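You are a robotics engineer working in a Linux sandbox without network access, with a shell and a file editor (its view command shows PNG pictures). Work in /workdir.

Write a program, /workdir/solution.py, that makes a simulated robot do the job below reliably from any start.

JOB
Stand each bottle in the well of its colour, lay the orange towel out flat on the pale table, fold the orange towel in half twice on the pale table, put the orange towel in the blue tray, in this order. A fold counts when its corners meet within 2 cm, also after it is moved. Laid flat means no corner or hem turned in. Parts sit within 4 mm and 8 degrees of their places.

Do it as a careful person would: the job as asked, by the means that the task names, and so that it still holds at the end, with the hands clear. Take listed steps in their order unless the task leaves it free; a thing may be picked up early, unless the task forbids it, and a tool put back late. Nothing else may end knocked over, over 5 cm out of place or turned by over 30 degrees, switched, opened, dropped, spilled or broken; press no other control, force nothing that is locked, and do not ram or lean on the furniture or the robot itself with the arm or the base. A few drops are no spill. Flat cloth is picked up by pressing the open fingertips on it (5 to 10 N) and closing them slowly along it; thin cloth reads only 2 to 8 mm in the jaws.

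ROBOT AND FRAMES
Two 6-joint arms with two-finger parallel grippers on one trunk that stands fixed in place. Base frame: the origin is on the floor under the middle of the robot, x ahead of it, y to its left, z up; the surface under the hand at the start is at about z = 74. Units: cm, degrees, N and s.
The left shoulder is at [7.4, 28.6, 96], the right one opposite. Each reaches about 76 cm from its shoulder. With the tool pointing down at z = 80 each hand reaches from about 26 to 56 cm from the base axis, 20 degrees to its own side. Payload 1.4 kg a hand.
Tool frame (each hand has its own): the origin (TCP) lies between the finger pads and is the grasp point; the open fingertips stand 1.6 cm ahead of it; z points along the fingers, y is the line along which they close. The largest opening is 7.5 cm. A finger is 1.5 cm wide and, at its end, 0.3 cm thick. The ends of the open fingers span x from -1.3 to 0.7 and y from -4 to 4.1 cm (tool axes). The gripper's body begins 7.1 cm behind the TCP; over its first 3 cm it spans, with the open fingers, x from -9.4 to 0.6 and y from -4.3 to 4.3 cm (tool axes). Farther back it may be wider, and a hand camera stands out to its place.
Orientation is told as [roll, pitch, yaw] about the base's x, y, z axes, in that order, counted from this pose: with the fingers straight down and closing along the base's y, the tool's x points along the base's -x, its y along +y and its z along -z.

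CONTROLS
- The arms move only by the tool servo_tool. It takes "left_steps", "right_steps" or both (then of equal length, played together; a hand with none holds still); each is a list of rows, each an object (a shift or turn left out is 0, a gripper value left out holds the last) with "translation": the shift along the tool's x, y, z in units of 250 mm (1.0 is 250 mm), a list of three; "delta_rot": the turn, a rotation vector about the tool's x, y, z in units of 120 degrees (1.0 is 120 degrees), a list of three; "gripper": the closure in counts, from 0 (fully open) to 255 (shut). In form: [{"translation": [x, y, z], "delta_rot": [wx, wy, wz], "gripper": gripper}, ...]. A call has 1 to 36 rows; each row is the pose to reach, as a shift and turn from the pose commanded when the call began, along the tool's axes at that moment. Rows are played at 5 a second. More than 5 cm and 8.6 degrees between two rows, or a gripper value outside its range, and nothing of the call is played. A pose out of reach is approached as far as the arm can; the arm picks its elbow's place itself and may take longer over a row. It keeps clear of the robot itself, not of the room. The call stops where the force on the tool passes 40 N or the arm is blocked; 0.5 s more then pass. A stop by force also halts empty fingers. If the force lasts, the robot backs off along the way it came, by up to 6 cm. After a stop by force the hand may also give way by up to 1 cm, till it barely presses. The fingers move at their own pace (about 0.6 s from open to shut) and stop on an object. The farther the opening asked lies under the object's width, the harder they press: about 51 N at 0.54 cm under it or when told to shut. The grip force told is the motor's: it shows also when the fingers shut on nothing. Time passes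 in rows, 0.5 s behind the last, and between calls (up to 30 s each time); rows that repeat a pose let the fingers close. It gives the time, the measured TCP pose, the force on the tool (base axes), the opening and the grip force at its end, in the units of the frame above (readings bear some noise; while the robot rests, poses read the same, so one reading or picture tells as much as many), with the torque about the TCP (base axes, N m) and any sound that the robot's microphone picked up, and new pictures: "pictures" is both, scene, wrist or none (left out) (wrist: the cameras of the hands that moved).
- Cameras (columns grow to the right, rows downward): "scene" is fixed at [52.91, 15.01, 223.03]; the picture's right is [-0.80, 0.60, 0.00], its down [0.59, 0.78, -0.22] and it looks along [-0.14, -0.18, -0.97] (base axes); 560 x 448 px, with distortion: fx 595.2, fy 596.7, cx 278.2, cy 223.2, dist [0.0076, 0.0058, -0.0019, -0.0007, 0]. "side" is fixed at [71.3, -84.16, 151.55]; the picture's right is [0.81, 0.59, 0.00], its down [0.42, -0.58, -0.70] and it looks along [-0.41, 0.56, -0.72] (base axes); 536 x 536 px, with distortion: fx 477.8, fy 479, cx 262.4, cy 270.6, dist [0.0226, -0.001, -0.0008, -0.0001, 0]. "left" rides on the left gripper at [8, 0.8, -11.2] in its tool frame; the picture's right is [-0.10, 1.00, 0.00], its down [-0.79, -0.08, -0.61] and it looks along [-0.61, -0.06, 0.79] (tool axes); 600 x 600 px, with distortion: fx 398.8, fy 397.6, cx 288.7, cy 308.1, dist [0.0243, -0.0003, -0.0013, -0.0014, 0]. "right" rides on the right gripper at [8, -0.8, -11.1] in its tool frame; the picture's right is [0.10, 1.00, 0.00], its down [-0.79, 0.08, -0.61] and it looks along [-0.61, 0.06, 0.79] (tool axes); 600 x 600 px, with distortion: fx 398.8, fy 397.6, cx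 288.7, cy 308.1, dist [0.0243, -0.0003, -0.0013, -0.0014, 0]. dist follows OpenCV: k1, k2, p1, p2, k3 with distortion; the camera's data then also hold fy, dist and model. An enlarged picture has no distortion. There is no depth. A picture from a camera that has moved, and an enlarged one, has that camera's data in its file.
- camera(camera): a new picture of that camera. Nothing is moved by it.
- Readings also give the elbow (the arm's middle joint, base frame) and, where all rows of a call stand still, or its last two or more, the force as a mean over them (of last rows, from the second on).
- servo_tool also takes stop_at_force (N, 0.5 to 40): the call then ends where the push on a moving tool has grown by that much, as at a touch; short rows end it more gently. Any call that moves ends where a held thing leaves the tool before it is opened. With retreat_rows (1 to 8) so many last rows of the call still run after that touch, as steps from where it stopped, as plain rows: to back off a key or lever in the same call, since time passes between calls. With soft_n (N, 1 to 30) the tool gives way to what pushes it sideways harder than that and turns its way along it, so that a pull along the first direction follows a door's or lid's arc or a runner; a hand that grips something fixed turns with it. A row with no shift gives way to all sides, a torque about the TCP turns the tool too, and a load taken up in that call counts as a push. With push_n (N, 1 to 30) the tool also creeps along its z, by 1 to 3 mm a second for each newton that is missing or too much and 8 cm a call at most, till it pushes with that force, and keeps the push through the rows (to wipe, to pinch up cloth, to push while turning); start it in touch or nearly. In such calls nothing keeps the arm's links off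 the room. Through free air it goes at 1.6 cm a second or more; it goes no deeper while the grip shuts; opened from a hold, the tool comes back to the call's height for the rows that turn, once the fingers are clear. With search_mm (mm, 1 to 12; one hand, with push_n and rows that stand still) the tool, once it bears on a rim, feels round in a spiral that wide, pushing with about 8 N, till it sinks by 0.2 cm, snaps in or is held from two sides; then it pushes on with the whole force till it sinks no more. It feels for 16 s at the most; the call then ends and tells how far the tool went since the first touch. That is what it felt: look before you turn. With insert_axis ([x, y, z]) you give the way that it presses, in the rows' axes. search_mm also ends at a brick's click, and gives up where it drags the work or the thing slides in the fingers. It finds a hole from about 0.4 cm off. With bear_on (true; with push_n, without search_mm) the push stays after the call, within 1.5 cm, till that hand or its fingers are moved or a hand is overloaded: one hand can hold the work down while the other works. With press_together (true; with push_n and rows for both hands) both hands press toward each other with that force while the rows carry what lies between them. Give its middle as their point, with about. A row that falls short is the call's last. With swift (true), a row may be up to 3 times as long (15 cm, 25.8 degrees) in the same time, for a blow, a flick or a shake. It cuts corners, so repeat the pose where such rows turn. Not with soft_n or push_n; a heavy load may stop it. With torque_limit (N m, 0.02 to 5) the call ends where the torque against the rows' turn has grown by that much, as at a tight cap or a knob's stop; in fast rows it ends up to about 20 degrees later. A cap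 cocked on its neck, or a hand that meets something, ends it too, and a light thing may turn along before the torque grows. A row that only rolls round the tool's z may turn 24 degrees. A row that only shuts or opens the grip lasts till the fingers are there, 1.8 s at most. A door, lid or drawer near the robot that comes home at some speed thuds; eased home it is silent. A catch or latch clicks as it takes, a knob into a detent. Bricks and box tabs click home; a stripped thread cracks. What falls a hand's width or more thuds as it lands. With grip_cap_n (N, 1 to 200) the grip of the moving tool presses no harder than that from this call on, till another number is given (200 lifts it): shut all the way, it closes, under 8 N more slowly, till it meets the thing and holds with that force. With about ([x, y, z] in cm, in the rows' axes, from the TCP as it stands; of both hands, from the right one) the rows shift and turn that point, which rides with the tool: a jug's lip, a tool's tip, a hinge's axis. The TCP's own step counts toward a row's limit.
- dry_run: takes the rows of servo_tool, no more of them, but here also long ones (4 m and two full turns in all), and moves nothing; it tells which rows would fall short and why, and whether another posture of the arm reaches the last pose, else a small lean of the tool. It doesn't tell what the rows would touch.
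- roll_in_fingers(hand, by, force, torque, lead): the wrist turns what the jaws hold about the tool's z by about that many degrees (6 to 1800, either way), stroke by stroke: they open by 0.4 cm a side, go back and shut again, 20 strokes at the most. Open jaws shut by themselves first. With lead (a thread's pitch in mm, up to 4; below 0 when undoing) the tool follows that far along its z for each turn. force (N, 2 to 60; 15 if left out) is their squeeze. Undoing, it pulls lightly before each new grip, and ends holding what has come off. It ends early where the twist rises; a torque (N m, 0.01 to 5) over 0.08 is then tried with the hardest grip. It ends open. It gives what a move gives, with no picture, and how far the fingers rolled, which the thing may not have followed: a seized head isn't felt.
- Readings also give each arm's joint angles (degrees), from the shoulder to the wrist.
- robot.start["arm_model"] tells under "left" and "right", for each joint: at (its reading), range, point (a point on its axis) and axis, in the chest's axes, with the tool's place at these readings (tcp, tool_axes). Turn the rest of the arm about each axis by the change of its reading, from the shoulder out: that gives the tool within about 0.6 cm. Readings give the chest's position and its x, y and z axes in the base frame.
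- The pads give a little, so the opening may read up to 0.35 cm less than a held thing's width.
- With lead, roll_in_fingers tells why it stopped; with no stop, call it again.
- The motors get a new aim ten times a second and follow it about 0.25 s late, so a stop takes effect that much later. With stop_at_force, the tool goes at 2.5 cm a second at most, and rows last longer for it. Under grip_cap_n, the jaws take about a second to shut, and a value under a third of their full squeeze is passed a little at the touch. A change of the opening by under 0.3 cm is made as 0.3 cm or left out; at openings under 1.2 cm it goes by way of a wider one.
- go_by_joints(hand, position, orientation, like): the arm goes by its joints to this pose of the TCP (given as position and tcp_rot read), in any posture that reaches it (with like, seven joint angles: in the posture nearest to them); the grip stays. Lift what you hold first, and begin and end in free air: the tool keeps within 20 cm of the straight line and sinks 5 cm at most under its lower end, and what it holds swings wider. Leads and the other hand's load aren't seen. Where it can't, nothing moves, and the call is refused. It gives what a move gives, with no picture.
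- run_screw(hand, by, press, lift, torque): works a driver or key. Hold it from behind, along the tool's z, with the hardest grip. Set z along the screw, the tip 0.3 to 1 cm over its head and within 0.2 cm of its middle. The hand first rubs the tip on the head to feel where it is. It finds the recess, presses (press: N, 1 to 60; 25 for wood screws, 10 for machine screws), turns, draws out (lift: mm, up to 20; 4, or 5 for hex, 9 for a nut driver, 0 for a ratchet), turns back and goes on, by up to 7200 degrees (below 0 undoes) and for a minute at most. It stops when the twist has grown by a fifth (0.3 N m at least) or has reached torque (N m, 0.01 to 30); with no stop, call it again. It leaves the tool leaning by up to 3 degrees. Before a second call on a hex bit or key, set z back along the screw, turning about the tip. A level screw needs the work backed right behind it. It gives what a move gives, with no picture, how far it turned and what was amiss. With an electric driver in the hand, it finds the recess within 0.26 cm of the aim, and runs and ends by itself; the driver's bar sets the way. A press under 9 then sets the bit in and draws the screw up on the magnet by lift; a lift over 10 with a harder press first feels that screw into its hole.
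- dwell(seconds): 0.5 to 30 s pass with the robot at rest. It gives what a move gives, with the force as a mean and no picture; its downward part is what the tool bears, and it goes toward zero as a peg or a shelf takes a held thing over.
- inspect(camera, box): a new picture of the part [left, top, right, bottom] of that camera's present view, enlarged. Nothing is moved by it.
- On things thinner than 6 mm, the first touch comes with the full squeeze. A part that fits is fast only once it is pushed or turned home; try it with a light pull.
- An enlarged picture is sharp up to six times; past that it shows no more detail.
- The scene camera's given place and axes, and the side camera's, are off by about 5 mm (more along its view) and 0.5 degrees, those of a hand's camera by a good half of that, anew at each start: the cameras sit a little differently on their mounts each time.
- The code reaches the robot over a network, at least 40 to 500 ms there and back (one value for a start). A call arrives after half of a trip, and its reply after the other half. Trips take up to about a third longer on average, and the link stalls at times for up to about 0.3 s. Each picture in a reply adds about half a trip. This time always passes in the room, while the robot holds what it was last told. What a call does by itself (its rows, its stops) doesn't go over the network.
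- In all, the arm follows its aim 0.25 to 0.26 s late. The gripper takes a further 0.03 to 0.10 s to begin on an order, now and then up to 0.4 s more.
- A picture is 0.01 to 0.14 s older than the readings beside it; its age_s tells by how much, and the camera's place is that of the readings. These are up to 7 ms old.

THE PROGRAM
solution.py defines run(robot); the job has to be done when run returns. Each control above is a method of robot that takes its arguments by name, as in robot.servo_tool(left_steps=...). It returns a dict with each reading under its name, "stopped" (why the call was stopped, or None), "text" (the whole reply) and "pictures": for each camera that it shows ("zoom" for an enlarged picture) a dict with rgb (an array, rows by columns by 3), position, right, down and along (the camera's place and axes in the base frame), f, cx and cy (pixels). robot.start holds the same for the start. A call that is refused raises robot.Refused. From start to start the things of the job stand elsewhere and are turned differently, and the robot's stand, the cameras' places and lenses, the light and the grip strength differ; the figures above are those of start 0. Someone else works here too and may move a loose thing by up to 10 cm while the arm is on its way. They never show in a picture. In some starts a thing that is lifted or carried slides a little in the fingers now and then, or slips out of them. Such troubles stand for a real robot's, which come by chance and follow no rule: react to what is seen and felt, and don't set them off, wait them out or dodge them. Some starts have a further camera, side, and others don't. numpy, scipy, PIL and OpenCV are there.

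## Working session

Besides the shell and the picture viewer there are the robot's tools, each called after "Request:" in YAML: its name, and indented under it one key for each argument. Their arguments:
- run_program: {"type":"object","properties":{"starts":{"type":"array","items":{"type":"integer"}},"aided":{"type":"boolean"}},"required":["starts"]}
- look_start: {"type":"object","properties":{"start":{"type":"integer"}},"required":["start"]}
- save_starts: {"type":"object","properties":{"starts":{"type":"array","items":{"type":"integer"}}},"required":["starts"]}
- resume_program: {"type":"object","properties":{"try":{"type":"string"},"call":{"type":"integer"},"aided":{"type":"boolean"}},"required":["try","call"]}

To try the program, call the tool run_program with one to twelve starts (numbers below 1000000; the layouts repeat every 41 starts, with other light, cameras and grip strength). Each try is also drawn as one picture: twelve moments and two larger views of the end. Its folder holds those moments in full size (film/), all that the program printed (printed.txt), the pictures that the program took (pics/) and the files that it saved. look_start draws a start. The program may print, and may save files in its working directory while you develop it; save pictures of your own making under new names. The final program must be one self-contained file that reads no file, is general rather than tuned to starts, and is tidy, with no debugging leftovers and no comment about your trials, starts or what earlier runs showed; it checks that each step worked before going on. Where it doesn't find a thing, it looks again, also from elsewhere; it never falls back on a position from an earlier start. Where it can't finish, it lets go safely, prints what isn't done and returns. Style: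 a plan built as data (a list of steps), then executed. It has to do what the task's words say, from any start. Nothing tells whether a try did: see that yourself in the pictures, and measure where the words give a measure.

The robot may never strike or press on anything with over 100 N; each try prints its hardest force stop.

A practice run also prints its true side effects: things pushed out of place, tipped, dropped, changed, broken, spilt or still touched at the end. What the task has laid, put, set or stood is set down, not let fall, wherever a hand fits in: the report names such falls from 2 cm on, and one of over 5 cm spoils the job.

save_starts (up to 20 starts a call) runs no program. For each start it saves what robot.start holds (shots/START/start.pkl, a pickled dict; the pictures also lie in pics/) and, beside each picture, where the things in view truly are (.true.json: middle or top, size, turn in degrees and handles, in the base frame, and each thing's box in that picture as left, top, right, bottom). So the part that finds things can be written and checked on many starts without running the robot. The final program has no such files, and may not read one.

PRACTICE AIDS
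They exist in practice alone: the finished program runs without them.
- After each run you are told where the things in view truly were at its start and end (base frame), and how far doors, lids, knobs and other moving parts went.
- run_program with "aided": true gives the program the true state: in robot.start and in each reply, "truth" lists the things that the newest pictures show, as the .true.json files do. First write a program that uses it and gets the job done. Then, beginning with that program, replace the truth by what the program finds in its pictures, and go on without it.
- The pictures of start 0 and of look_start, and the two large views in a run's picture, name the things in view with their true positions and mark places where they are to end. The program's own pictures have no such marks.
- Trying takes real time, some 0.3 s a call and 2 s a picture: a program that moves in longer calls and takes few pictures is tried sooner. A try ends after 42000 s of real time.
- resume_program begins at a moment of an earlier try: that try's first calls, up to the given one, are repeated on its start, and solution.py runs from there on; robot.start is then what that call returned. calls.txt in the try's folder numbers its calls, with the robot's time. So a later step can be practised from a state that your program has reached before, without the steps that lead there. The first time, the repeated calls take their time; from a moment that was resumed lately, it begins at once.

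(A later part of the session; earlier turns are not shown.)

```bash
cd /workdir && cat src/p7_cloth.py && cat src/p2_reach.py
```

```text
# ---------------------------------------------------------------- handling cloth

EMPTY_JAWS = 0.03
SPLAY = 36.0
TILTS = combinations(*[range(-105, 106, 15)] * 3).T
TILTS = TILTS[norm(TILTS) <= 106]
PLATE_BERTH = OWN_BODY[0]._replace(rounding=1.5)

# One finger pins the cloth at the anchor. The other starts outside it, lower by the tilt, and
# sweeps along the bearing inward. Without drift, both sweep toward each other.
Pinch = namedtuple("Pinch", "anchor inward opening tilt drift", defaults=[1])


def best_pair(poses, costs):
    """The least cost for one or both hands, and the pose or row of poses that each takes for it."""
    if len(poses) == 1:
        (hand, total), = costs.items()
        return total.min(), {hand: chosen(poses[hand], total.argmin())}
    few = {hand: np.argsort(costs[hand])[:90] for hand in HANDS}
    (left, radii), (right, _) = (arm_balls(hand, chosen(poses[hand], few[hand]), HAND_ROOM)
                                 for hand in HANDS)
    gap = norm(left[:, None, ..., :7, None, :] - right[..., None, :7, :]) - radii[:7, None] - radii[:7]
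    total = (costs["left"][few["left"], None] + costs["right"][few["right"]]
             + tightness(gap.reshape(*gap.shape[:2], -1).min(-1)))
    picks = np.unravel_index(total.argmin(), total.shape)
    return total.min(), {hand: chosen(poses[hand], few[hand][k]) for hand, k in zip(HANDS, picks)}


def to_inner_finger(pinch, R):
    return R[..., 1] * np.sign(R[..., 1] @ heading(pinch.inward))[..., None]


def closed_to(pinch, pose, width):
    """The pose at which jaws that have closed to this width keep to the anchor and to the table."""
    drift = pinch.drift * (pinch.opening - width) / 2
    return shifted(pose, drift * to_inner_finger(pinch, pose.R) * [1, 1, -1])


def plan_pinches(rig, pinches, obstacles, freedom, then=None, yaws=(90, -90), leans=range(-30, 43, 6),
                 play=20):
    """The cost and the hands' poses for their pinches.

    freedom tells how far the jaws may turn. then gives each hand a motion that is to follow, and
    play how far they may turn during that.
    """
    off, flip, lean = combinations(freedom * np.arange(-2, 3) / 1.5, yaws, leans)
    poses, costs, obstacles = {}, {}, obstacles + [PLATE_BERTH]
    for hand, pinch in pinches.items():
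        R = (attitude(pinch.inward + flip + off, 0, -np.sign(flip) * pinch.tilt)
             @ turn_by(np.outer(lean, [0, -1, 0])))
        tips = pinch.anchor - pinch.opening / 2 * to_inner_finger(pinch, R)
        # A leaning finger stands on one corner of its end.
        tips += 0.5 * R[..., 0] * np.clip(3 * R[:, 2:, 0], -1, 1)
        poses[hand] = low = tip_pose(tips, R)
        other = rig.arms[opposite(hand)].aim if len(pinches) == 1 else None
        costs[hand] = (off / freedom) ** 2 + (lean / 25) ** 2 + sum(
            awkwardness(rig, hand, pose, obstacles, opening, other) / 2.5 for pose, opening in (
                (aloft(low), pinch.opening), (shifted(low, 7 * UP), pinch.opening),
                (low, pinch.opening), (closed_to(pinch, low, 1.0), 1.0)))
        if then:
            later = awkwardness(rig, hand, joined(then[hand], low), obstacles)
            change = np.hypot(np.subtract.outer(off + flip, off + flip), np.subtract.outer(lean, lean))
            costs[hand] += np.minimum((later + (change / play) ** 2).min(1), 30)
    return best_pair(poses, costs)


def hover(rig, poses, obstacles, opening):
    """Bring open hands a little over their poses, from above."""
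    approach(rig, {hand: aloft(pose) for hand, pose in poses.items()}, obstacles, opening=opening)
    rig.travel({hand: [shifted(pose, z * UP) for z in (7, 5)] for hand, pose in poses.items()})


def gather(rig, hand, pinch, pose):
    """Press open fingertips on the cloth, and close them along it."""
    widths = np.r_[[pinch.opening] * 4, np.arange(pinch.opening, 1.2, -0.5), 0]
    # Rows in which a hand stands still would each wait for the fingers.
    way = {hand: [shifted(closed_to(pinch, pose, width), 0.12 * (1 - k % 2) * pose.R[:, 0])
                  for k, width in enumerate(widths)]}
    pressing = {"push_n": 6, "insert_axis": (-UP @ pose.R).tolist()}
    stopped = rig.move(way, opening=widths, **pressing)
    if stopped and rig.arms[hand].opening > pinch.opening - 1:
        stopped = rig.move(way, opening=widths, loaded=True)
    if stopped:
        rig.set_jaws([hand], 0.0, **pressing)


def pinch_cloth(rig, pinches, poses):
    """Pinch cloth up from above; gives where each hand's inner finger came down on it."""
    rig.travel({hand: [shifted(pose, z * UP) for z in (2.8, 1.6, 0.9, 0.4, 0)] for hand, pose in poses.items()},
               loaded=True)
    pinned = {hand: pinches[hand].anchor + rig.arms[hand].pose.p - pose.p for hand, pose in poses.items()}
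    for hand, pose in poses.items():
        gather(rig, hand, pinches[hand], pose)
    dbg("dragged", [rig.arms[h].tip - pinned[h] for h in poses])  #dbg
    rig.travel({hand: [Pose(rig.arms[hand].pose.p + 3.5 * UP, pose.R)]
                for hand, pose in poses.items()}, speed=8)
    check_hold(rig, poses)
    return pinned


def holding(rig):
    return [hand for hand, arm in rig.arms.items() if EMPTY_JAWS < arm.opening < 3]


def check_hold(rig, hands):
    for hand in hands:
        if hand not in holding(rig):
            raise Trouble(f"the {hand} hand holds no cloth")


def pursue(rig, ways, **options):
    """Lead hands through their waypoints, going on where a pose between two of them falls short."""
    hand = next(iter(ways))
    for _ in range(4):
        path = stacked([rig.arms[hand].aim] + ways[hand]).p
        stopped = rig.move(ways, **options)
        if stopped != OUT_OF_REACH:
            break
        away = norm(path - rig.arms[hand].pose.p)
        passed = np.argmin(away[:-1] + away[1:] - norm(np.diff(path, axis=0)))
        ways = {name: way[passed:] for name, way in ways.items()}
    return stopped


def carry(rig, stations, obstacles, pitching=0.5, **options):
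    """Lead held cloth through stations.

    A station is ({hand: the fingertip's place with the tool's axes}, how far these may turn).
    pitching is what a turn about the line between the hands costs, as against other turns.
    """
    poses = {hand: arm.aim for hand, arm in rig.arms.items()}
    ways, obstacles = {hand: [] for hand in stations[0][0]}, obstacles + [PLATE_BERTH]
    for tips, freedom in stations:
        between = unit(tips["left"].p - tips["right"].p) if len(tips) > 1 else np.zeros(3)
        tilts = TILTS @ turn("z", -bearing(between))
        turned = (norm(tilts) ** 2 + (pitching - 1) * (tilts @ between) ** 2) / freedom ** 2
        choices, costs = {}, {}
        for hand, tip in tips.items():
            choices[hand] = tip_pose(tip.p, turn_by(tilts) @ tip.R)
            motion = norm(inverse(hand, choices[hand]) - inverse(hand, poses[hand]))
            other = None if len(tips) > 1 else poses[opposite(hand)]
            costs[hand] = (turned + (motion / 120) ** 2
                           + awkwardness(rig, hand, choices[hand], obstacles, other=other))
        cost, best = best_pair(choices, costs)
        dbg("  carry", [(h[0], tips[h].p, turn_vector(best[h].R @ tips[h].R.T).round()) for h in tips], cost)  #dbg
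        if np.isinf(cost):
            raise Trouble("the cloth cannot be carried there")
        poses.update(best)
        for hand in tips:
            ways[hand].append(best[hand])
    stopped = pursue(rig, ways, loaded=len(ways) > 1, **options)
    if stopped and (stopped == OUT_OF_REACH or "stop_at_force" not in options):
        raise Trouble(stopped)
    check_hold(rig, ways)


def station(yaws, line, ahead, height, span, splay, freedom, lean=0.0):
    """Hands over a line on the table; splay turns their jaws toward the corners' diagonals.

    ahead, height, splay and lean are for both hands alike, or pairs for the left and the right one.
    """
    rows = np.transpose(np.broadcast_arrays(ahead, [span / 2, -span / 2], height, splay, lean))
    return {hand: Pose(placed(line, row[:3]),
                       line.R @ turn("y", -row[4]) @ attitude(yaws[hand] + HANDS[hand] * row[3]))
            for hand, row in zip(HANDS, rows) if hand in yaws}, freedom


def paired(hand, own, other):
    """A hand's own value and the other hand's, as a pair for the left and the right one."""
    return (own, other) if hand == "left" else (other, own)


def yaw_to_cloth(pinch, pose):
    return 90 * np.sign(wrapped(yaw_of(pose.R) - pinch.inward))


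def let_go(rig, outward, obstacles, dabs=()):
    """Open the jaws with the inner fingers at rest, and leave each the way that its hem points.

    On their way these fingers dab the hem down, at the given distances.
    """
    aims, widths = {hand: rig.arms[hand].aim for hand in outward}, np.arange(1.5, 5.6)

    def leg(hand, width, along, rise):
        aim = aims[hand]
        drift = aim.R[:, 1] * np.sign(aim.R[:, 1] @ outward[hand])
        pose = shifted(aim, drift * (width - 0.5) / 2 + along * outward[hand] + rise * UP)
        lowest = placed(pose, FINGERTIP)[2] - abs(drift[2]) * width / 2
        return shifted(pose, max(TABLE_Z + 0.9 - lowest, 0) * UP)

    def room_along(hand, way):
        return min(clearance(hand, stacked(way), obstacles + [PLATE_BERTH], widths[-1]).min(), 0.3)

    rig.move({hand: [leg(hand, w, 0, 0) for w in widths] for hand in aims}, opening=widths, loaded=True)
    # A hem that is to be dabbed at its very end is first left free to spring open.
    path = [(0, 2.2), (dabs[0] - 1, 1)] if dabs and dabs[0] > 1 else []
    path += [(at + 0.2 * k, rise) for at in dabs for k, rise in enumerate((0.2, -1.1, -1.1, 0.3))]
    path += [(dabs[-1] + 1, 2), (dabs[-1] + 1.2, 4)] if dabs else [(0.6, 0.3), (1, 2), (1.5, 4)]
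    rig.move({hand: max(([leg(hand, widths[-1], share * along, rise) for along, rise in path]
                         for share in (1, 0.5, 0)), key=partial(room_along, hand)) for hand in aims},
             speed=8, loaded=True)
    raise_hands(rig, obstacles, outward)


# ---------------------------------------------------------------- reaching past things

# berth is the further room that a hand's bulk leaves, as its shape is known less well than the fingers'.
Box = namedtuple("Box", "pose half rounding berth", defaults=[0.0])


def ball(centre, radius):
    return Box(Pose(centre, np.eye(3)), np.zeros(3), radius)


def box_distance(box, points):
    over = np.abs(local(box.pose, points)) - box.half
    return norm(np.maximum(over, 0)) + np.minimum(over.max(-1), 0) - box.rounding


# The plate that bears the arms, the mast between them, and the unseen corner behind the left one.
OWN_BODY = [Box(frame([0, 0, 82.5], 0), np.array([16.7, 60, 3.7]), 0),
            Box(frame([-6, 0, 125], 0), np.array([4, 3, 40]), 2),
            Box(frame([-20, 46, 120], 0), np.array([20, 6, 30]), 0)]
ARM_RADIUS = 4.6
# Distance from the fingertip, and the finger's breadth and thickness there.
FINGER_SHAPE = [(0.15, 1.5, 0.3), (1, 1.9, 0.45), (2, 2.4, 0.7), (3, 3.5, 1), (4, 4.8, 1.4),
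                (5.5, 7, 2.2)]
# Balls (x, y, z, radius) for the gripper's body, its motor, the wrist and the camera.
HAND_BULK = ([(x, y, -7.4, 1.5) for x in (-0.8, -4.4, -8) for y in (-3.1, 0, 3.1)]
             + [(-4.4, 0, -11.5, 3.3), (*WRIST, 3.5), (4, 0, -11.5, 1.5), (8.9, 0, -12.3, 2.3)])
# A few large balls for the room that the hands leave each other.
HAND_ROOM = [(0, 0, -1, 3.5), (-4.8, 0, -7.5, 8.3), (*WRIST, 4), (8.9, 0, -12.3, 4.2)]


def hand_balls(opening=None):
    """Balls that stand for a hand; without an opening, for shut fingers and only coarsely."""
    if opening is None:
        return [(0, 0, 0.6, 1), (-1, 0, -3, 2.2)] + HAND_BULK
    return [(0.7 - thick / 2 - share * (broad - thick), side * (opening + thick) / 2,
             FINGERTIP[2] - back, thick / 2) for back, broad, thick in FINGER_SHAPE
            for share in (0, 0.5, 1) for side in (-1, 1)] + HAND_BULK


def arm_balls(hand, poses, balls):
    """Centres and radii of a hand's balls in these poses, and of seven more for the forearm."""
    balls = np.array(balls, float)
    elbow, end, motor, _ = skeleton(hand, inverse(hand, poses))
    centres = poses.p[..., None, :] + balls[:, :3] @ np.swapaxes(poses.R, -1, -2)
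    return (np.concatenate([centres, motor[..., None, :], np.linspace(end, elbow, 6, axis=-2)], -2),
            np.r_[balls[:, 3], [3.8] * 7])


def clearance(hand, poses, obstacles, opening=None, other=None):
    """For each pose, the least gap to the table, the obstacles, the robot and the other hand."""
    centres, radii = arm_balls(hand, poses, hand_balls(opening))
    bulk = np.arange(len(radii), 0, -1) <= 7 + len(HAND_BULK)
    gaps = [box_distance(box, centres) - radii - box.berth * bulk for box in OWN_BODY + obstacles]
    gaps.append((centres[..., 2] - TABLE_Z - radii)[..., bulk])
    near = centres[..., :-7, :] - shoulder(hand)
    for link in (centres[..., -1:, :] - shoulder(hand), -10 * UP):
        share = np.clip((near * link).sum(-1) / (link * link).sum(-1), 0, 1)
        gaps.append(norm(near - share[..., None] * link) - ARM_RADIUS - radii[:-7])
    if other is not None:
        centres, radii = arm_balls(hand, poses, HAND_ROOM)
        others, sizes = arm_balls(opposite(hand), other, HAND_ROOM)
        gaps.append((norm(centres[..., None, :] - others) - sizes).min(-1) - radii)
    return np.min([gap.min(-1) for gap in gaps], axis=0)


def opposite(hand):
    return "right" if hand == "left" else "left"


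def tightness(gap):
    return np.where(gap > 0.15, 5 * np.clip(1 - gap / 2.5, 0, 1) ** 2, np.inf)


def awkwardness(rig, hand, poses, obstacles, opening=None, other=None):
    """A cost for each pose that rises near obstacles and the joints' ends, to infinity."""
    slack = rig.arms[hand].slack(poses) - 2 * rig.declined
    if rig.declined:
        obstacles = obstacles + [OWN_BODY[0]._replace(rounding=1.5 + 0.7 * rig.declined)]
    cost = np.where(slack > 1.5, 4 * np.clip(1 - slack / 14, 0, 1) ** 2, np.inf)
    fit = np.isfinite(cost)
    if fit.any():
        cost[fit] += tightness(clearance(hand, chosen(poses, fit), obstacles, opening, other))
    return cost


def swing(hand, a, b, count):
    """Waypoints from pose a to pose b, with all joints turning evenly."""
    return [forward(hand, q)
            for q in np.linspace(inverse(hand, a), inverse(hand, b), count + 1)[1:]]


def route(rig, hand, goal, obstacles):
    """Six waypoints that take a raised hand to a raised goal, clear of the obstacles."""
    arm = rig.arms[hand]
    straight = arm.between(arm.aim, goal, np.arange(1, 7) / 6)
    ends = inverse(hand, stacked([arm.aim, goal]))
    ways = [swing(hand, arm.aim, goal, 6), [chosen(straight, k) for k in range(6)]]
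    for facing in (-20 * HANDS[hand], ends[:, 0].mean()):
        ahead = forward(hand, [facing, 12, 96, 62, 0, ends[:, 5].mean()])
        ways.append(swing(hand, arm.aim, ahead, 3) + swing(hand, ahead, goal, 3))

    def risk(way):
        poses = stacked([pose for a, b in zip([arm.aim] + way, way) for pose in swing(hand, a, b, 2)])
        room = np.minimum(clearance(hand, poses, obstacles, arm.opening),
                          3 + poses.p[:, 2] - min(arm.aim.p[2], goal.p[2], TRAVEL_Z + 3))
        return round(np.sum(np.maximum(1.5 - room, 0) ** 3))

    return min(ways, key=risk)


def approach(rig, goals, obstacles, **options):
    """Take raised hands to raised goals: together, or else one after the other, or else back again."""
    def ways(hands):
        return {hand: route(rig, hand, goals[hand], obstacles) for hand in hands}

    def astray(hand):
        return norm(rig.arms[hand].pose.p - goals[hand].p) > 2

    starts = {hand: rig.arms[hand].aim for hand in goals}
    stopped = rig.move(ways(goals), **options)
    if stopped == OUT_OF_REACH:
        for hand in (*goals, *goals):
            stopped = rig.move(ways([hand]), **options)
    for hand in filter(astray, goals):
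        stopped = stopped or rig.move({hand: [goals[hand]]}, **options)
    if stopped or any(map(astray, goals)):
        for hand, start in starts.items():
            rig.move({hand: route(rig, hand, start, obstacles)})
        raise Trouble(stopped or "the arms are in each other's way")


def descend(rig, hand, goal, tolerance):
    """Ease a hand straight down to its goal."""
    above = rig.arms[hand].pose.p[2] - goal.p[2]
    if above > 2:
        rig.go(hand, *(shifted(goal, z * UP) for z in (0.6 * above, 1.2, 0)))
    rig.settle(hand, goal, tolerance)


def raise_hands(rig, obstacles, hands=tuple(HANDS)):
    """Draw low hands up to the height at which they pass over everything."""
    ways = {}
    for hand in hands:
        arm = rig.arms[hand]
        rise = TRAVEL_Z - placed(arm.aim, FINGERTIP)[2]
        if rise > 1:
            shift = at_height(combinations((-6, -3, 0, 3, 6), (-6, -3, 0, 3, 6)).T, rise)
            turns = np.tile(arm.aim.R, (len(shift), 1, 1))
            cost = norm(shift[:, :2]) + sum(np.minimum(awkwardness(
                rig, hand, Pose(arm.aim.p + share * shift, turns), obstacles, arm.opening), 30)
                for share in (0.3, 0.6, 1))
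            ways[hand] = [shifted(arm.aim, shift[cost.argmin()])]
    if ways and rig.move(ways):
        for hand, way in ways.items():
            rig.move({hand: way})


# Joint angles that hold an arm over the robot's own plate, or folded back behind it.
RESTING = {
    "left": [(-60, -3, 103, 70, 0, 0), (-85, -3, 103, 70, 0, 0), (-6, -55, 135, -60, 0, 0)],
    "right": [(-50, -3, 103, 70, 0, 0), (-90, -3, 103, 70, 0, 0), (-115, -3, 103, 70, 0, 0)],
}


def make_way(rig, hand, obstacles):
    """Rest a raised hand on its own side, unless it is there already."""
    if HANDS[hand] * rig.arms[hand].pose.p[1] < 25:
        rest = max(RESTING[hand], key=lambda q: -abs(q[0] - 40 * HANDS[hand]))
        approach(rig, {hand: forward(hand, rest)}, obstacles)


def hidden_by(hand, pose, eye, points):
    """Which points an arm in this pose hides from the eye."""
    centres, radii = arm_balls(hand, pose, hand_balls())
    centres = np.vstack([centres, np.linspace(centres[-1], shoulder(hand), 6)]) - eye
    widths = np.arcsin(np.minimum((np.r_[radii, [ARM_RADIUS] * 6] + 1.5) / norm(centres), 1))
    return (unit(points - eye) @ unit(centres).T > np.cos(widths)).any(-1)


def behind_arms(rig, points):
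    return np.any([hidden_by(hand, arm.pose, rig.scene.pose.p, points)
                   for hand, arm in rig.arms.items()], axis=0)


def clear_view(rig, points, obstacles, hands=tuple(HANDS)):
    """Rest those arms that hide any of these points from the scene camera; they must be raised."""
    ways = {}
    for hand in hands:
        now = inverse(hand, rig.arms[hand].aim)
        best = min([now] + RESTING[hand], key=lambda q: 1e-4 * np.abs(now - q).max()
                   + hidden_by(hand, forward(hand, q), rig.scene.pose.p, points).mean())
        if best is not now:
            ways[hand] = route(rig, hand, forward(hand, best), obstacles)
    if ways:
        rig.travel(ways)
```

```bash
cd /workdir && sed -n 360,518p src/p1_base.py; python3 dev/s2.py 4 480 080_start1:391:400 080_start2:555:565
```

```text
    count, labels, stats, _ = cv2.connectedComponentsWithStats(mask.astype(np.uint8))
    areas = stats[:, cv2.CC_STAT_AREA]
    return [labels == k for k in 1 + np.argsort(-areas[1:count])[:12] if areas[k] >= least]


# ---------------------------------------------------------------- the robot

OUT_OF_REACH = "out of reach"


class Rig:
    """The robot's controls in terms of true poses and calibrated views."""

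    def __init__(self, robot):
        self.robot = robot
        self.arms = {hand: Arm(hand, robot.start) for hand in HANDS}
        self.scene = View.of(robot.start["pictures"]["scene"])
        self.balance = {camera: np.ones(3) for camera in ("scene", *HANDS)}
        # How often in a row the robot has declined a pose that the arm model allows.
        self.declined = 0

    def call(self, control, **arguments):
        try:
            reply = getattr(self.robot, control)(**arguments)
        except self.robot.Refused as refusal:
            raise Trouble(f"{control} was refused: {refusal}") from None
        for arm in self.arms.values():
            if arm.hand + "_position" in reply:
                arm.take(reply)
        return reply

    def look(self, points):
        """An enlarged scene picture that takes in these points."""
        px = self.scene.pixel(points)
        size = np.array(self.scene.rgb.shape[1::-1])
        span = size * np.clip((np.ptp(px, axis=0) / size).max(), 1 / 6, 1)
        corner = np.clip((px.min(0) + px.max(0) - span) / 2, 0, size - span)
        if span[0] > 0.9 * size[0]:
            picture = self.call("camera", camera="scene")["pictures"]["scene"]
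        else:
            box = [int(v) for v in (*corner, *(corner + span))]
            picture = self.call("inspect", camera="scene", box=box)["pictures"]["zoom"]
        view = View.of(picture)
        view.pose, view.balance = self.scene.pose, self.balance["scene"]
        dbg_view(self, view, "scene")  #dbg
        return view

    def look_around(self, centre, radius):
        return self.look(centre + circle(radius))

    def hand_view(self, hand):
        view = View.of(self.call("camera", camera=hand)["pictures"][hand])
        arm = self.arms[hand]
        view.pose, view.balance = arm.camera_pose(arm.read, arm.errors), self.balance[hand]
        dbg_view(self, view, hand)  #dbg
        return view

    def commands(self, ways, speed):
        """For each hand, the poses to tell it row by row so that it passes its waypoints."""
        rows = {hand: [] for hand in ways}
        now = {hand: self.arms[hand].told for hand in ways}

        def told(hand, goal, count):
            arm = self.arms[hand]
            return arm.between(now[hand], arm.command(goal), np.linspace(0, 1, count + 1))

        def excess(leg):
            angles = norm(turn_vector(leg.R[:-1].transpose(0, 2, 1) @ leg.R[1:]))
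            return max(norm(np.diff(leg.p, axis=0)).max() / min(speed / 5, 4.8), angles.max() / 8.3)

        for goals in zip(*ways.values()):
            count = 12
            for attempt in range(6):
                legs = [told(hand, goal, count) for hand, goal in zip(ways, goals)]
                worst = max(map(excess, legs))
                if attempt and worst <= 1:
                    break
                count = max(1, int(np.ceil(count * worst)))
            for hand, leg in zip(ways, legs):
                rows[hand] += [Pose(p, R) for p, R in zip(leg.p[1:], leg.R[1:])]
                now[hand] = rows[hand][-1]
        return rows

    def steps(self, hand, poses, openings=None):
        origin = self.arms[hand].told
        steps = [{"translation": (local(origin, pose.p) / 25).tolist(),
                  "delta_rot": (turn_vector(origin.R.T @ pose.R) / 120).tolist()} for pose in poses]
        for step, opening in zip(steps, [] if openings is None else openings):
            step["gripper"] = int(round(255 * np.clip(1 - opening / FULL_OPENING, 0, 1)))
        return steps

    def move(self, ways, speed=23.0, opening=None, rest=0, loaded=False, **options):
        """Lead hands through their waypoints together; gives the reason if that was cut short.

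        opening is one width for all rows, or a list of widths for the first rows.
        loaded tells that the hands press or pull, and so may rest away from their aim.
        """
        rows = self.commands(ways, speed)
        count = max(len(next(iter(rows.values()))), np.size(opening)) + rest
        rows = {hand: poses + poses[-1:] * (count - len(poses)) for hand, poses in rows.items()}
        if opening is not None:
            opening = np.pad(np.atleast_1d(opening), (0, count), "edge")
        for first in range(0, count, 36):
            part = slice(first, first + 36)
            widths = None if opening is None else opening[part]
            steps = {hand + "_steps": self.steps(hand, rows[hand][part], widths) for hand in rows}
            reply = self.call("servo_tool", **steps, **options)
            stopped = OUT_OF_REACH if OUT_OF_REACH in reply["text"] else reply["stopped"]
            for hand in rows:
                arm, goal = self.arms[hand], rows[hand][part][-1]
                if norm(arm.read.p - goal.p) > 1.5 and not (stopped or loaded or options):
                    self.call("dwell", seconds=0.8)
                dbg_move(self, hand, goal, reply, options)  #dbg
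                missed = (norm(arm.read.p - goal.p) > 0.45
                          or norm(turn_vector(goal.R.T @ arm.read.R)) > 1.5)
                unturned = norm(turn_vector(goal.R.T @ arm.told.R)) < 1
                if stopped or "push_n" in options or missed and not loaded:
                    arm.told = Pose(arm.read.p, goal.R if options and unturned else arm.read.R)
                else:
                    arm.told = goal
            if stopped:
                return stopped
        return None

    def travel(self, ways, **options):
        """A move that has to run to its end."""
        stopped = self.move(ways, **options)
        if stopped:
            raise Trouble(stopped)

    def go(self, hand, *poses, **options):
        self.travel({hand: poses}, **options)

    def settle(self, hand, goal, tolerance):
        """Make up for what friction and sag leave between a hand and its goal, short of a touch."""
        arm = self.arms[hand]
        for _ in range(4):
            miss, twist = goal.p - arm.pose.p, turn_vector(goal.R @ arm.pose.R.T)
            there = norm(miss * [1, 1, 0.5]) < tolerance and norm(twist) < 12 * tolerance
            if there or miss[2] < -0.25 and arm.force[2] > 5:
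                break
            self.go(hand, Pose(arm.aim.p + 0.8 * miss, turn_by(0.6 * twist) @ arm.aim.R))

    def set_jaws(self, hands, opening, **options):
        return self.move({hand: [self.arms[hand].aim] for hand in hands}, opening=opening,
                         **options)

    def allows(self, hand, poses):
        """Whether the robot's own check finds these poses in reach, one after the other."""
        arm = self.arms[hand]
        steps = self.steps(hand, [arm.command(pose) for pose in poses])
        try:
            text = self.call("dry_run", **{hand + "_steps": steps})["text"]
        except Trouble:
            return False
        dbg("dry run", poses[-1].p, text)  #dbg
        return "fall short" not in text


7
```

View /workdir/viz/a.jpg

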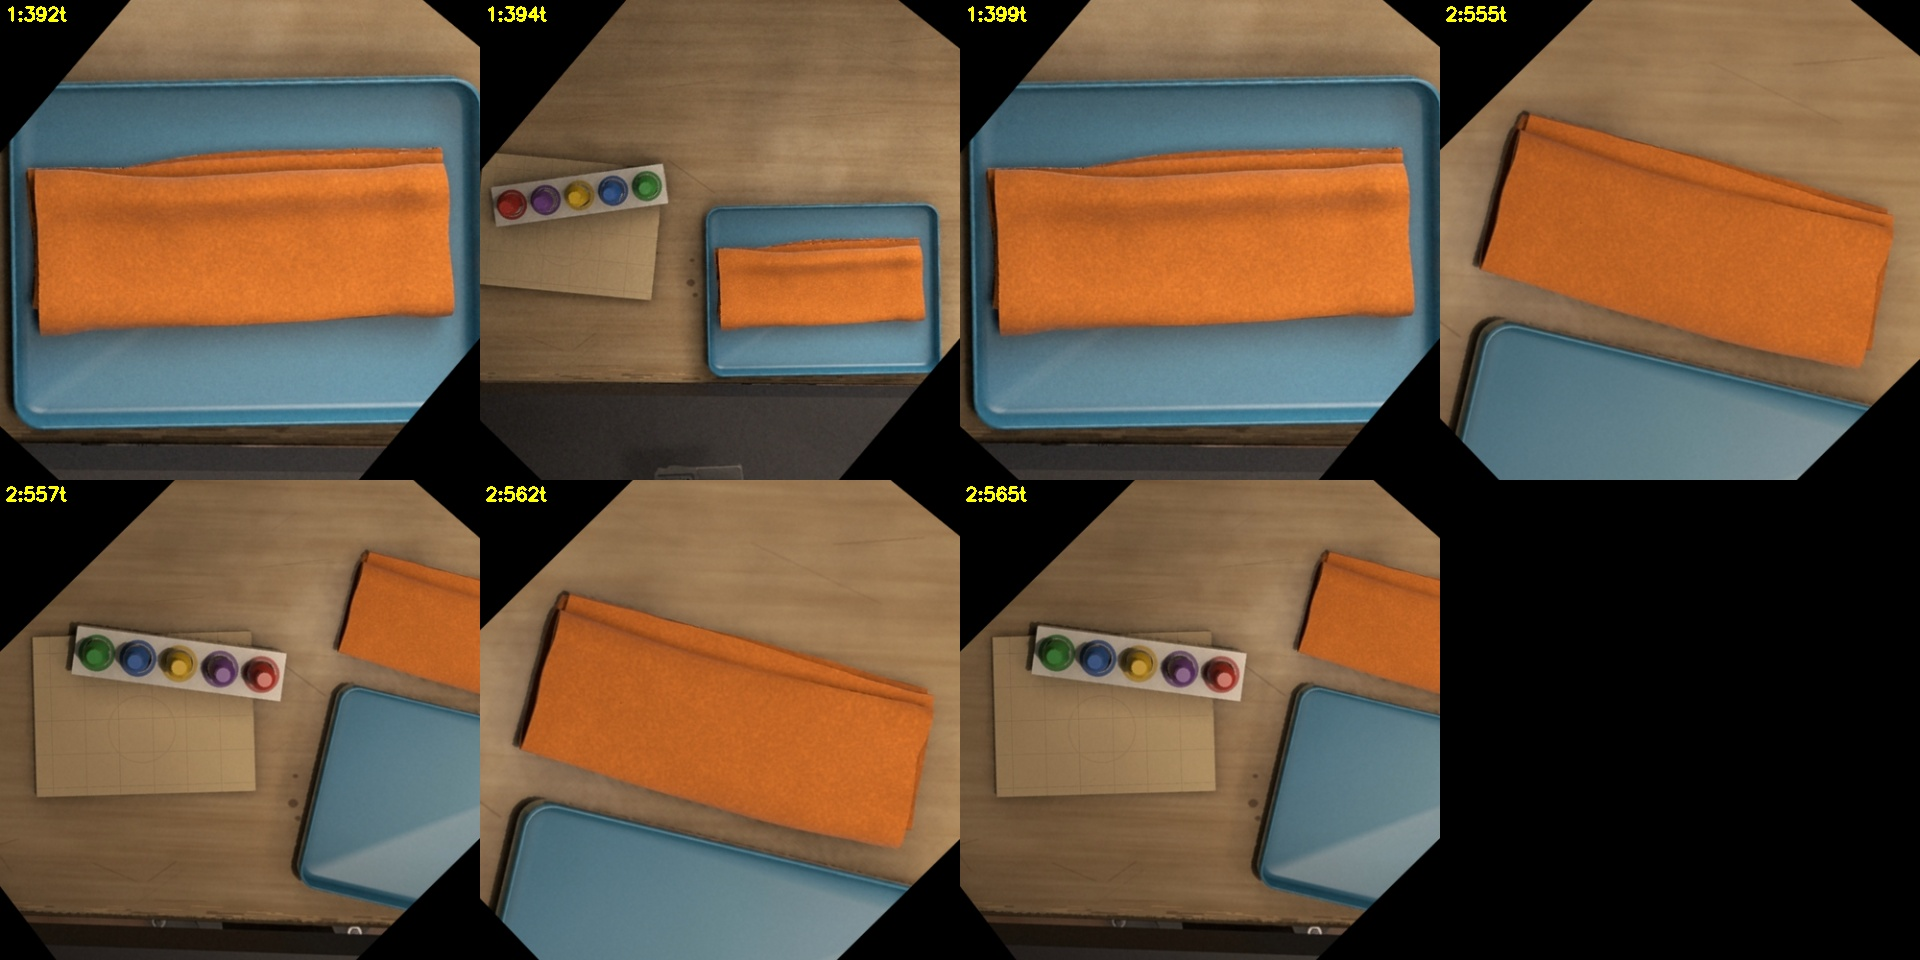

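```bash
cd /workdir && grep -nE "fetch|take corners|tray moved|tray way|tray grip|TOWEL area|slide" runs/080_start2/log.txt | cut -c1-220 | tail -22 | head -12; echo; for s in 3 6 12 7; do echo "== $s"; grep -nE "STEP|TROUBLE|LAID|LENGTH|span|MEASURED|layers|IN TRAY|fetch" runs/080_start$s/log.txt | grep -v "stand each" | cut -c1-150 | tail -n +4; done
```

```text
595:[352 604s] TOWEL area 379.1 at [ 50.47 -19.01] -14.55 sides [29.59 11.68 28.98 11.85] ragged 0.66 flaws [1.6, 2.0, 1.8, 0.5]
841:[550 694s] take corners inf {'left': (np.float64(-22.0), array([-0.54, -0.06, -0.84])), 'right': (np.float64(-13.0), array([ 0.16,  0.23, -0.96]))}
848:[555 700s] TOWEL area 379.08 at [ 50.47 -18.98] -14.62 sides [29.54 11.67 28.98 11.88] ragged 0.69 flaws [1.9, 2.3, 1.5, 0.4]
858:[562 705s] TOWEL area 378.83 at [ 50.48 -18.96] -14.72 sides [29.63 11.67 28.99 11.82] ragged 0.69 flaws [1.9, 2.3, 1.6, 0.2]
884:[580 713s] take corners inf {'left': (np.float64(-22.0), array([-0.55, -0.05, -0.84])), 'right': (np.float64(-13.0), array([ 0.16,  0.23, -0.96]))}
891:[585 718s] TOWEL area 378.93 at [ 50.49 -18.98] -14.74 sides [29.59 11.69 29.   11.82] ragged 0.68 flaws [1.7, 2.0, 2.0, 0.7]
895:[585 718s] take corners inf {'left': (np.float64(-22.0), array([-0.55, -0.06, -0.84])), 'right': (np.float64(-14.0), array([ 0.16,  0.23, -0.96]))}
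902:[590 721s] TOWEL area 378.93 at [ 50.5  -18.99] -14.65 sides [29.67 11.68 29.01 11.79] ragged 0.67 flaws [1.7, 2.0, 1.5, 1.1]
906:[590 721s] take corners inf {'left': (np.float64(-22.0), array([-0.55, -0.06, -0.84])), 'right': (np.float64(-13.0), array([ 0.16,  0.23, -0.96]))}
913:[595 725s] TOWEL area 378.57 at [ 50.48 -18.96] -14.74 sides [29.64 11.68 28.97 11.77] ragged 0.68 flaws [1.6, 2.3, 2.1, 1.7]
917:[595 725s] take corners inf {'left': (np.float64(-23.0), array([-0.55, -0.05, -0.84])), 'right': (np.float64(-13.0), array([ 0.16,  0.23, -0.96]))}
924:[600 729s] TOWEL area 378.83 at [ 50.51 -18.95] -14.81 sides [29.67 11.67 28.99 11.75] ragged 0.69 flaws [2.4, 2.3, 1.4, 0.6]

== 3
153:[119 170s] TROUBLE stopped in row 4 (left hand): the held thing left the tool; the commanded pose is now the measured one 
269:[212 304s] STEP find the towel and the tray 1
277:[217 307s] STEP lay the towel out flat 1
301:[232 349s] LENGTH 51.28
337:[248 393s] span 18.81 26.07
356:[254 407s] LAID shake_out
365:[259 413s] STEP lay the towel out flat 2
407:[274 455s] LAID draw_out
416:[279 459s] STEP lay the towel out flat 3
455:[294 498s] LAID shake_out
464:[299 504s] STEP lay the towel out flat 4
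481:[307 524s] TROUBLE the left hand holds no cloth 
498:[317 534s] STEP lay the towel out flat 5
520:[329 557s] STEP lay the towel out flat 6
537:[337 578s] TROUBLE the left hand holds no cloth 
554:[347 589s] STEP lay the towel out flat 7
571:[355 610s] TROUBLE the left hand holds no cloth 
588:[365 621s] STEP lay the towel out flat 8
618:[383 670s] LENGTH 48.68
654:[399 710s] span 17 22.24
673:[405 725s] LAID shake_out
682:[410 730s] STEP lay the towel out flat 9
724:[425 773s] LAID draw_out
733:[430 778s] STEP fold the towel in half 1
751:[438 799s] layers [0.41, 0.39] [array([ 4.05, -2.63,  0.61]), array([4.2 , 2.54, 0.63])]
774:[448 820s] MEASURED 1 [ 0.83 -0.29] [ 0.28 -0.3 ] 0.88
780:[450 820s] STEP fold the towel in half again 1
798:[458 839s] layers [0.48, 0.71] [array([ 4.46, -2.56,  1.47]), array([4.28, 2.77, 1.23])]
821:[468 855s] MEASURED 2 [ 0.83 -0.29] [ 0.28 -0.3 ] [0.01 0.11] [ 0.07 -0.61] 0.91
827:[470 855s] STEP bring the tray up to the towel 1
829:[470 855s] fetch 2.08
852:[486 881s] STEP bring the tray up to the towel 2
854:[486 881s] fetch 2.19
875:[500 903s] STEP put the towel in the tray 1
== 6
176:[141 185s] STEP find the towel and the tray 1
183:[145 185s] STEP make room for the towel 1
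204:[159 203s] STEP lay the towel out flat 1
228:[174 248s] LENGTH 47.28
264:[190 290s] span 18.04 26.77
283:[196 304s] LAID shake_out
292:[201 308s] STEP lay the towel out flat 2
334:[216 348s] LAID draw_out
343:[221 352s] STEP fold the towel in half 1
361:[229 370s] layers [0.36, 0.4] [array([ 4.24, -2.7 ,  0.71]), array([4.28, 2.62, 0.62])]
384:[239 388s] MEASURED 1 [-0.11 -1.09] [-0.25 -0.1 ] 1.09
390:[241 388s] STEP fold the towel in half again 1
408:[249 406s] layers [0.62, 0.84] [array([ 4.69, -2.74,  1.33]), array([4.31, 2.69, 1.48])]
431:[259 421s] MEASURED 2 [-0.11 -1.09] [-0.25 -0.1 ] [-1.06  0.08] [ 1.16 -1.61] 2.07
437:[261 421s] STEP lay the towel out flat 3
462:[277 462s] LENGTH 29.79
504:[302 526s] LENGTH 49.85
540:[318 569s] span 17 24.98
559:[326 586s] LAID shake_out
568:[331 590s] STEP lay the towel out flat 4
593:[345 628s] LENGTH 49.55
629:[361 668s] span 17 21.81
648:[367 682s] LAID shake_out
657:[372 687s] STEP lay the towel out flat 5
== 12
211:[168 257s] STEP find the towel and the tray 1
218:[172 257s] STEP make room for the towel 1
239:[186 280s] STEP lay the towel out flat 1
265:[203 328s] LENGTH 42.31
307:[227 388s] LENGTH 50.6
329:[236 414s] TROUBLE no tip of the towel is in reach 
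344:[245 423s] STEP lay the towel out flat 2
370:[264 477s] LENGTH 36.65
411:[288 540s] LENGTH 44.98
447:[304 584s] span 18.2 24.45
466:[311 601s] LAID shake_out
475:[316 605s] STEP lay the towel out flat 3
517:[331 651s] LAID draw_out
526:[336 656s] STEP fold the towel in half 1
544:[344 678s] layers [0.4, 0.4] [array([ 4.15, -2.63,  1.08]), array([4.18, 2.6 , 0.37])]
567:[354 699s] MEASURED 1 [ 0.68 -1.29] [-0.66  0.47] 1.46
573:[356 699s] STEP fold the towel in half again 1
591:[364 722s] layers [0.67, 0.76] [array([ 4.35, -2.86,  1.51]), array([4.54, 2.66, 1.19])]
614:[374 739s] MEASURED 2 [ 0.68 -1.29] [-0.66  0.47] [-0.06  0.09] [ 1.47 -0.56] 2.37
620:[376 739s] STEP lay the towel out flat 4
== 7
211:[170 249s] STEP lay the towel out flat 1
235:[185 297s] LENGTH 50.25
271:[201 343s] span 18.15 25.5
290:[208 360s] LAID shake_out
299:[213 364s] STEP lay the towel out flat 2
341:[228 408s] LAID draw_out
350:[234 417s] STEP fold the towel in half 1
368:[242 437s] layers [0.67, 0.56] [array([ 4.28, -2.57,  0.77]), array([4.19, 2.62, 0.72])]
391:[252 456s] MEASURED 1 [ 0.7  -0.38] [-0.19 -0.03] 0.79
397:[254 456s] STEP fold the towel in half again 1
415:[262 476s] layers [0.47, 0.6] [array([ 4.48, -2.66,  1.56]), array([4.53, 2.59, 1.17])]
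438:[272 492s] MEASURED 2 [ 0.7  -0.38] [-0.19 -0.03] [ 0.91 -0.56] [-1.09 -0.31] 1.14
444:[274 492s] STEP bring the tray up to the towel 1
446:[274 492s] fetch 3.07
467:[288 519s] STEP put the towel in the tray 1
485:[299 544s] layers [0.89, 1.09] [array([ 0.4 , -0.05,  0.67]), array([0.11, 0.2 , 1.02])]
512:[314 561s] IN TRAY 1.0 [-14.85  -5.92   0.  ] [14.6   7.28  0.  ]
513:[314 561s] STEP make room for the towel 1
535:[329 587s] STEP lay the towel out flat 3
570:[349 641s] LENGTH 22.64
617:[378 711s] LENGTH 26.91
```

```bash
cd /workdir && sed -n 505,513p runs/080_start7/log.txt | cut -c1-260; python3 dev/s2.py 5 384 080_start7:272:314 080_start6:239:259 080_start12:354:374 -- top; sed -n 425,431p runs/080_start6/log.txt | cut -c1-250;  sed -n 608,616p runs/080_start12/log.txt | cut -c1-250
```

```text
[310 561s]    mv r tip [ 22.67 -49.7   98.71] err [-0.06  0.23  0.67] 0.78 F [-0.2  0.3 -1.2] w 5.5   
[311 561s] tray 0.09 [28.38 -6.85 74.  ] 86.61
[312 561s] TOWEL area 346.49 at [28.89 -6.76] -1.68 sides [28.54 12.28 28.28 10.02] ragged 0.83 flaws [4.4, 48.8, 0.6, 0.7, 1.6]
[312 561s]       TRUE [ 33.2 -21.   75.3  33.5   7.6  76.3  33.1   5.   75.5  33.6 -20.9  74.7] top 79.0 open 0.27 gaps03,12,01,23 [ 0.41  2.63 28.6  25.9 ]
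[312 561s] TOP 0.83 [-0.23  0.28] [2.41 1.5 ] [0.32 0.55] [0.35 0.16] 4 1.14
[312 561s] RESURVEY
[314 561s] holder fit 1150 1248 0.16 [-0.09 -0.    0.    0.   -0.02 -0.15]
[314 561s] IN TRAY 1.0 [-14.85  -5.92   0.  ] [14.6   7.28  0.  ]
[314 561s] STEP make room for the towel 1
[255 416s]    mv r tip [ 57.63 -22.38  81.69] err [ 0.12 -0.13  0.17] 0.38 F [-0.4 -0.8 -1.4] w 5.52   
[256 417s]    mv l tip [54.25  6.66 87.5 ] err [-0.44 -0.03 -0.51] 1.13 F [ 4.1 -4.2  0.7] w 5.52   
[256 417s]    mv r tip [ 57.83 -22.29  87.74] err [ 0.34 -0.03 -0.24] 0.4 F [-4.8 -0.6 -1.1] w 5.52   
[257 421s]    mv l tip [19.4   7.52 97.97] err [ 0.39  0.05 -0.03] 1.58 F [ 1.5 -1.2  1. ] w 5.52   
[257 421s]    mv r tip [ 22.85 -50.01  98.01] err [ 0.14 -0.1  -0.01] 0.43 F [ 0.2  0.1 -0.7] w 5.52   
[258 421s] tray 0.12 [ 44.96 -45.4   74.  ] -22.16
[259 421s] MEASURED 2 [-0.11 -1.09] [-0.25 -0.1 ] [-1.06  0.08] [ 1.16 -1.61] 2.07
[370 733s]    mv r tip [ 56.49 -30.6   81.21] err [ 0.24 -0.3  -0.32] 0.33 F [ 1.3  0.  -2.4] w 5.54   
[371 734s]    mv l tip [52.68  0.79 88.07] err [-0.18  0.23  0.07] 0.78 F [ 3.7 -3.6  1. ] w 5.51   
[371 734s]    mv r tip [ 56.44 -30.5   87.58] err [ 0.19 -0.2  -0.41] 0.33 F [ 0.6 -1.7 -2.4] w 5.54   
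[372 739s]    mv l tip [19.26  7.54 98.23] err [0.27 0.06 0.21] 0.47 F [ 1.1 -2.2  0.1] w 5.51   
[372 739s]    mv r tip [ 22.73 -49.89  98.42] err [0.01 0.04 0.39] 0.53 F [ 0.5 -2.1  1.2] w 5.54   
[373 739s] tray 0.11 [ 34.96 -49.14  74.  ] -21.04
[374 739s] MEASURED 2 [ 0.68 -1.29] [-0.66  0.47] [-0.06  0.09] [ 1.47 -0.56] 2.37
[374 739s] TOWEL area 347.69 at [ 50.86 -16.46] -6.42 sides [29.44 12.16 29.13 11.1 ] ragged 1.09 flaws [4.3, 1.7, 0.1, 0.1]
[374 739s]       TRUE [ 54.4 -32.   74.3  58.6  -2.6  74.3  58.7  -3.6  74.9  53.3 -32.7  74.5] top 77.3 open 0.28 gaps03,12,01,23 [ 1.3  1.  29.7 29.6]Traceback (most recent call last):
  File "/workdir/dev/s2.py", line 7, in <module>
    montage([i[1] for i in I],int(sys.argv[1]),'/workdir/viz/a.jpg',[i[0] for i in I],int(sys.argv[2]));print(len(I))
    ~~~~~~~^^^^^^^^^^^^^^^^^^^^^^^^^^^^^^^^^^^^^^^^^^^^^^^^^^^^^^^^^^^^^^^^^^^^^^^^^^^^^^^^^^^^^^^^^^^^
  File "/workdir/dev/common.py", line 11, in montage
    h=max(i.shape[0] for i in ims);w=max(i.shape[1] for i in ims)
ValueError: max() iterable argument is empty
```

View /workdir/viz/a.jpg

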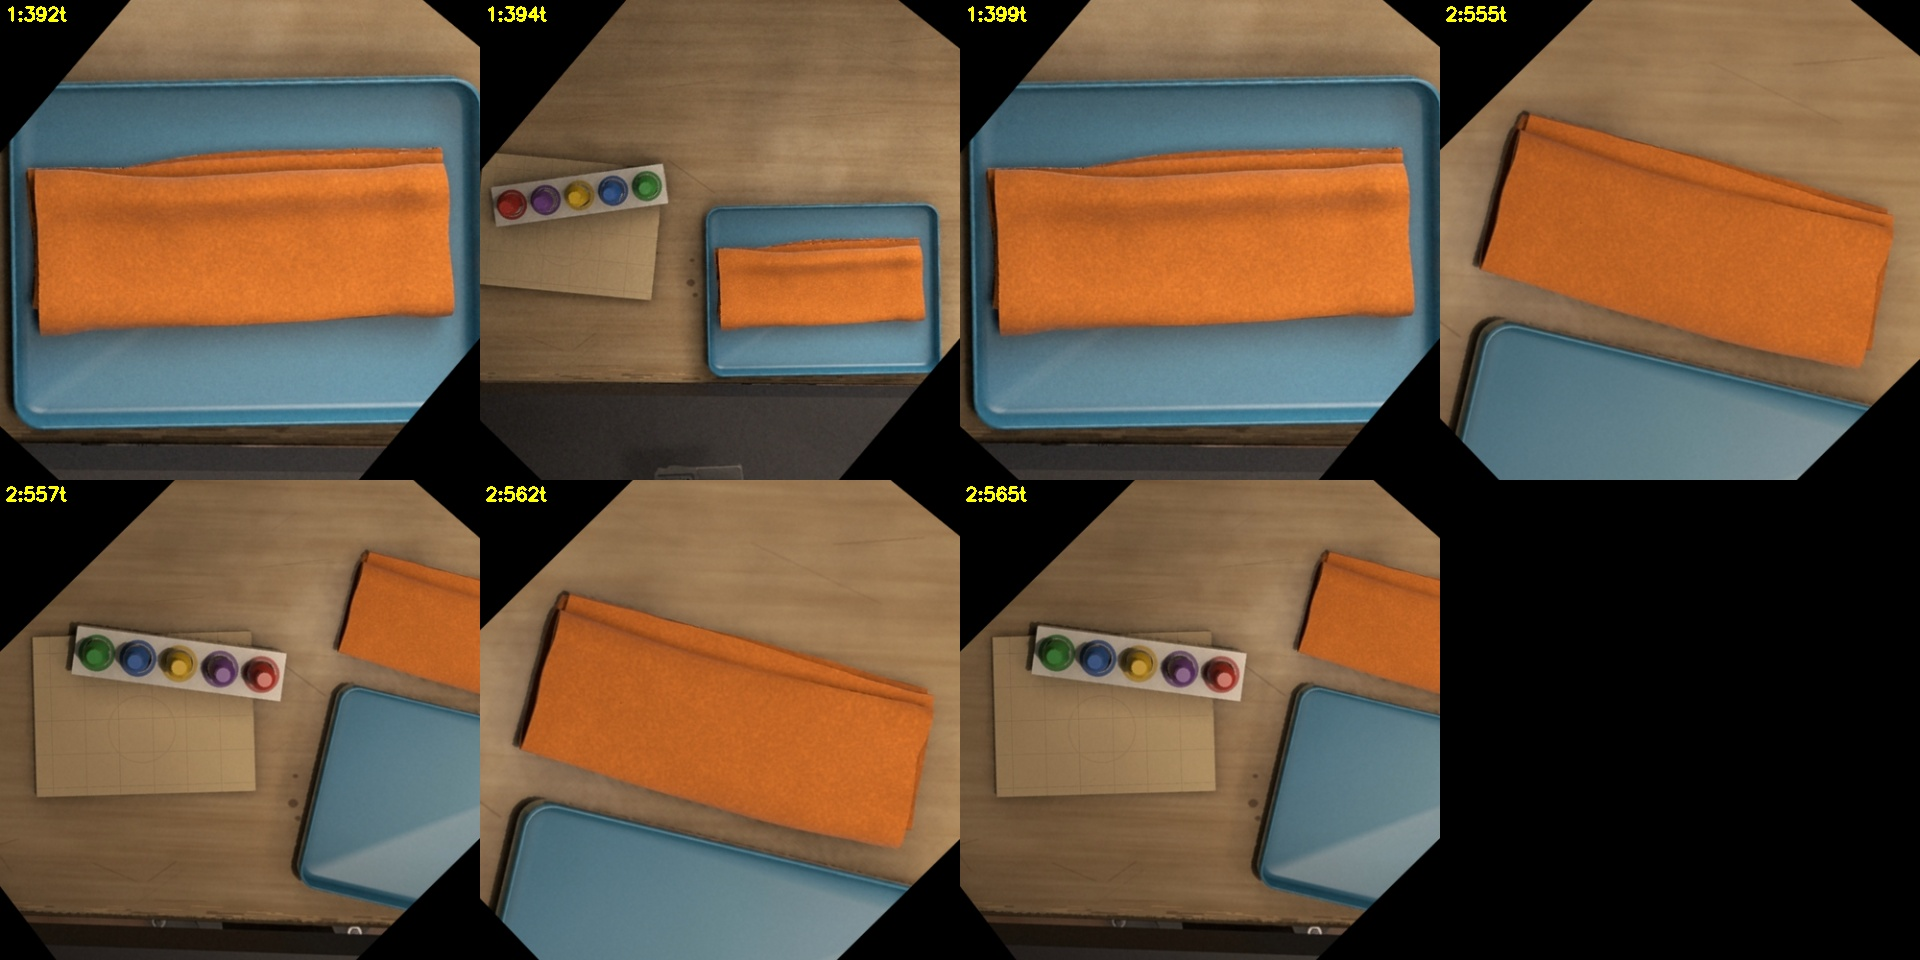

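```bash
cd /workdir && cat dev/s.py | head -40; ls runs/080_start7 | tail -22 | tr '\n' ' '
```

```text
#!/usr/bin/env python3
# s.py run cols size first last [names]: views and side pictures in order; full scene views skipped
import sys,glob,os;sys.path.insert(0,'/workdir/dev');os.chdir('/tmp')
from v import *
import sol
def items(run,a,b,names=()):
    I=[]
    for v in views(run):
        if not a<=v.n<=b or (names and v.name not in names): continue
        if v.name=='scene':
            c=v.point(np.array(v.rgb.shape[1::-1])/2,74);r=sol.norm(c-v.pose.p)*v.rgb.shape[0]/v.K[0,0]/2
            if r>42 and 'full' not in names: continue
            I.append((v.n,v.from_above(v.rgb,sol.Grid.around(c,r,r/250),74.6)[::-1,::-1],'top'))
        elif os.path.exists(f'/workdir/runs/{run}/d{v.n:03d}_low.jpg'): I.append((v.n,cv2.imread(f'/workdir/runs/{run}/d{v.n:03d}_low.jpg')[...,::-1],v.name[0]))
        elif v.pose.R[2,2]>-0.3: I.append((v.n,v.rgb[::-1,::-1],v.name[0]))
        else: I.append((v.n,v.rgb[30:480,75:525],v.name[0]))
    for f in glob.glob(f'/workdir/runs/{run}/d*_side.jpg'):
        n=int(os.path.basename(f)[1:].split('_')[0])
        if a<=n<=b and (not names or 'side' in names): I.append((n,cv2.imread(f)[...,::-1],'side'))
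    return sorted(I,key=lambda i:i[0])
if __name__=='__main__':
    a=sys.argv;I=[(r.split('start')[1]+':%d%s'%(n,k[0]),im) for r in a[1].split(',') for n,im,k in items(r,int(a[4]),int(a[5]),a[6:])]
    montage([i[1] for i in I],int(a[2]),'/workdir/viz/a.jpg',[i[0] for i in I],int(a[3]));print(len(I))
d092_b.jpg d105_b.jpg d121_b.jpg d135_b.jpg d148_b.jpg d179_low.jpg d181_low.jpg d304_side.jpg d306_side.jpg d341_low.jpg d343_low.jpg d345_low.jpg d370_low.jpg d372_low.jpg d374_low.jpg film film.png log.txt pics printed.txt solution.py views.pkl 
```

```bash
cd /workdir && python3 dev/s2.py 4 470 080_start7:288:312 080_start6:239:259 080_start12:354:374
```

```text
22
```

View /workdir/viz/a.jpg

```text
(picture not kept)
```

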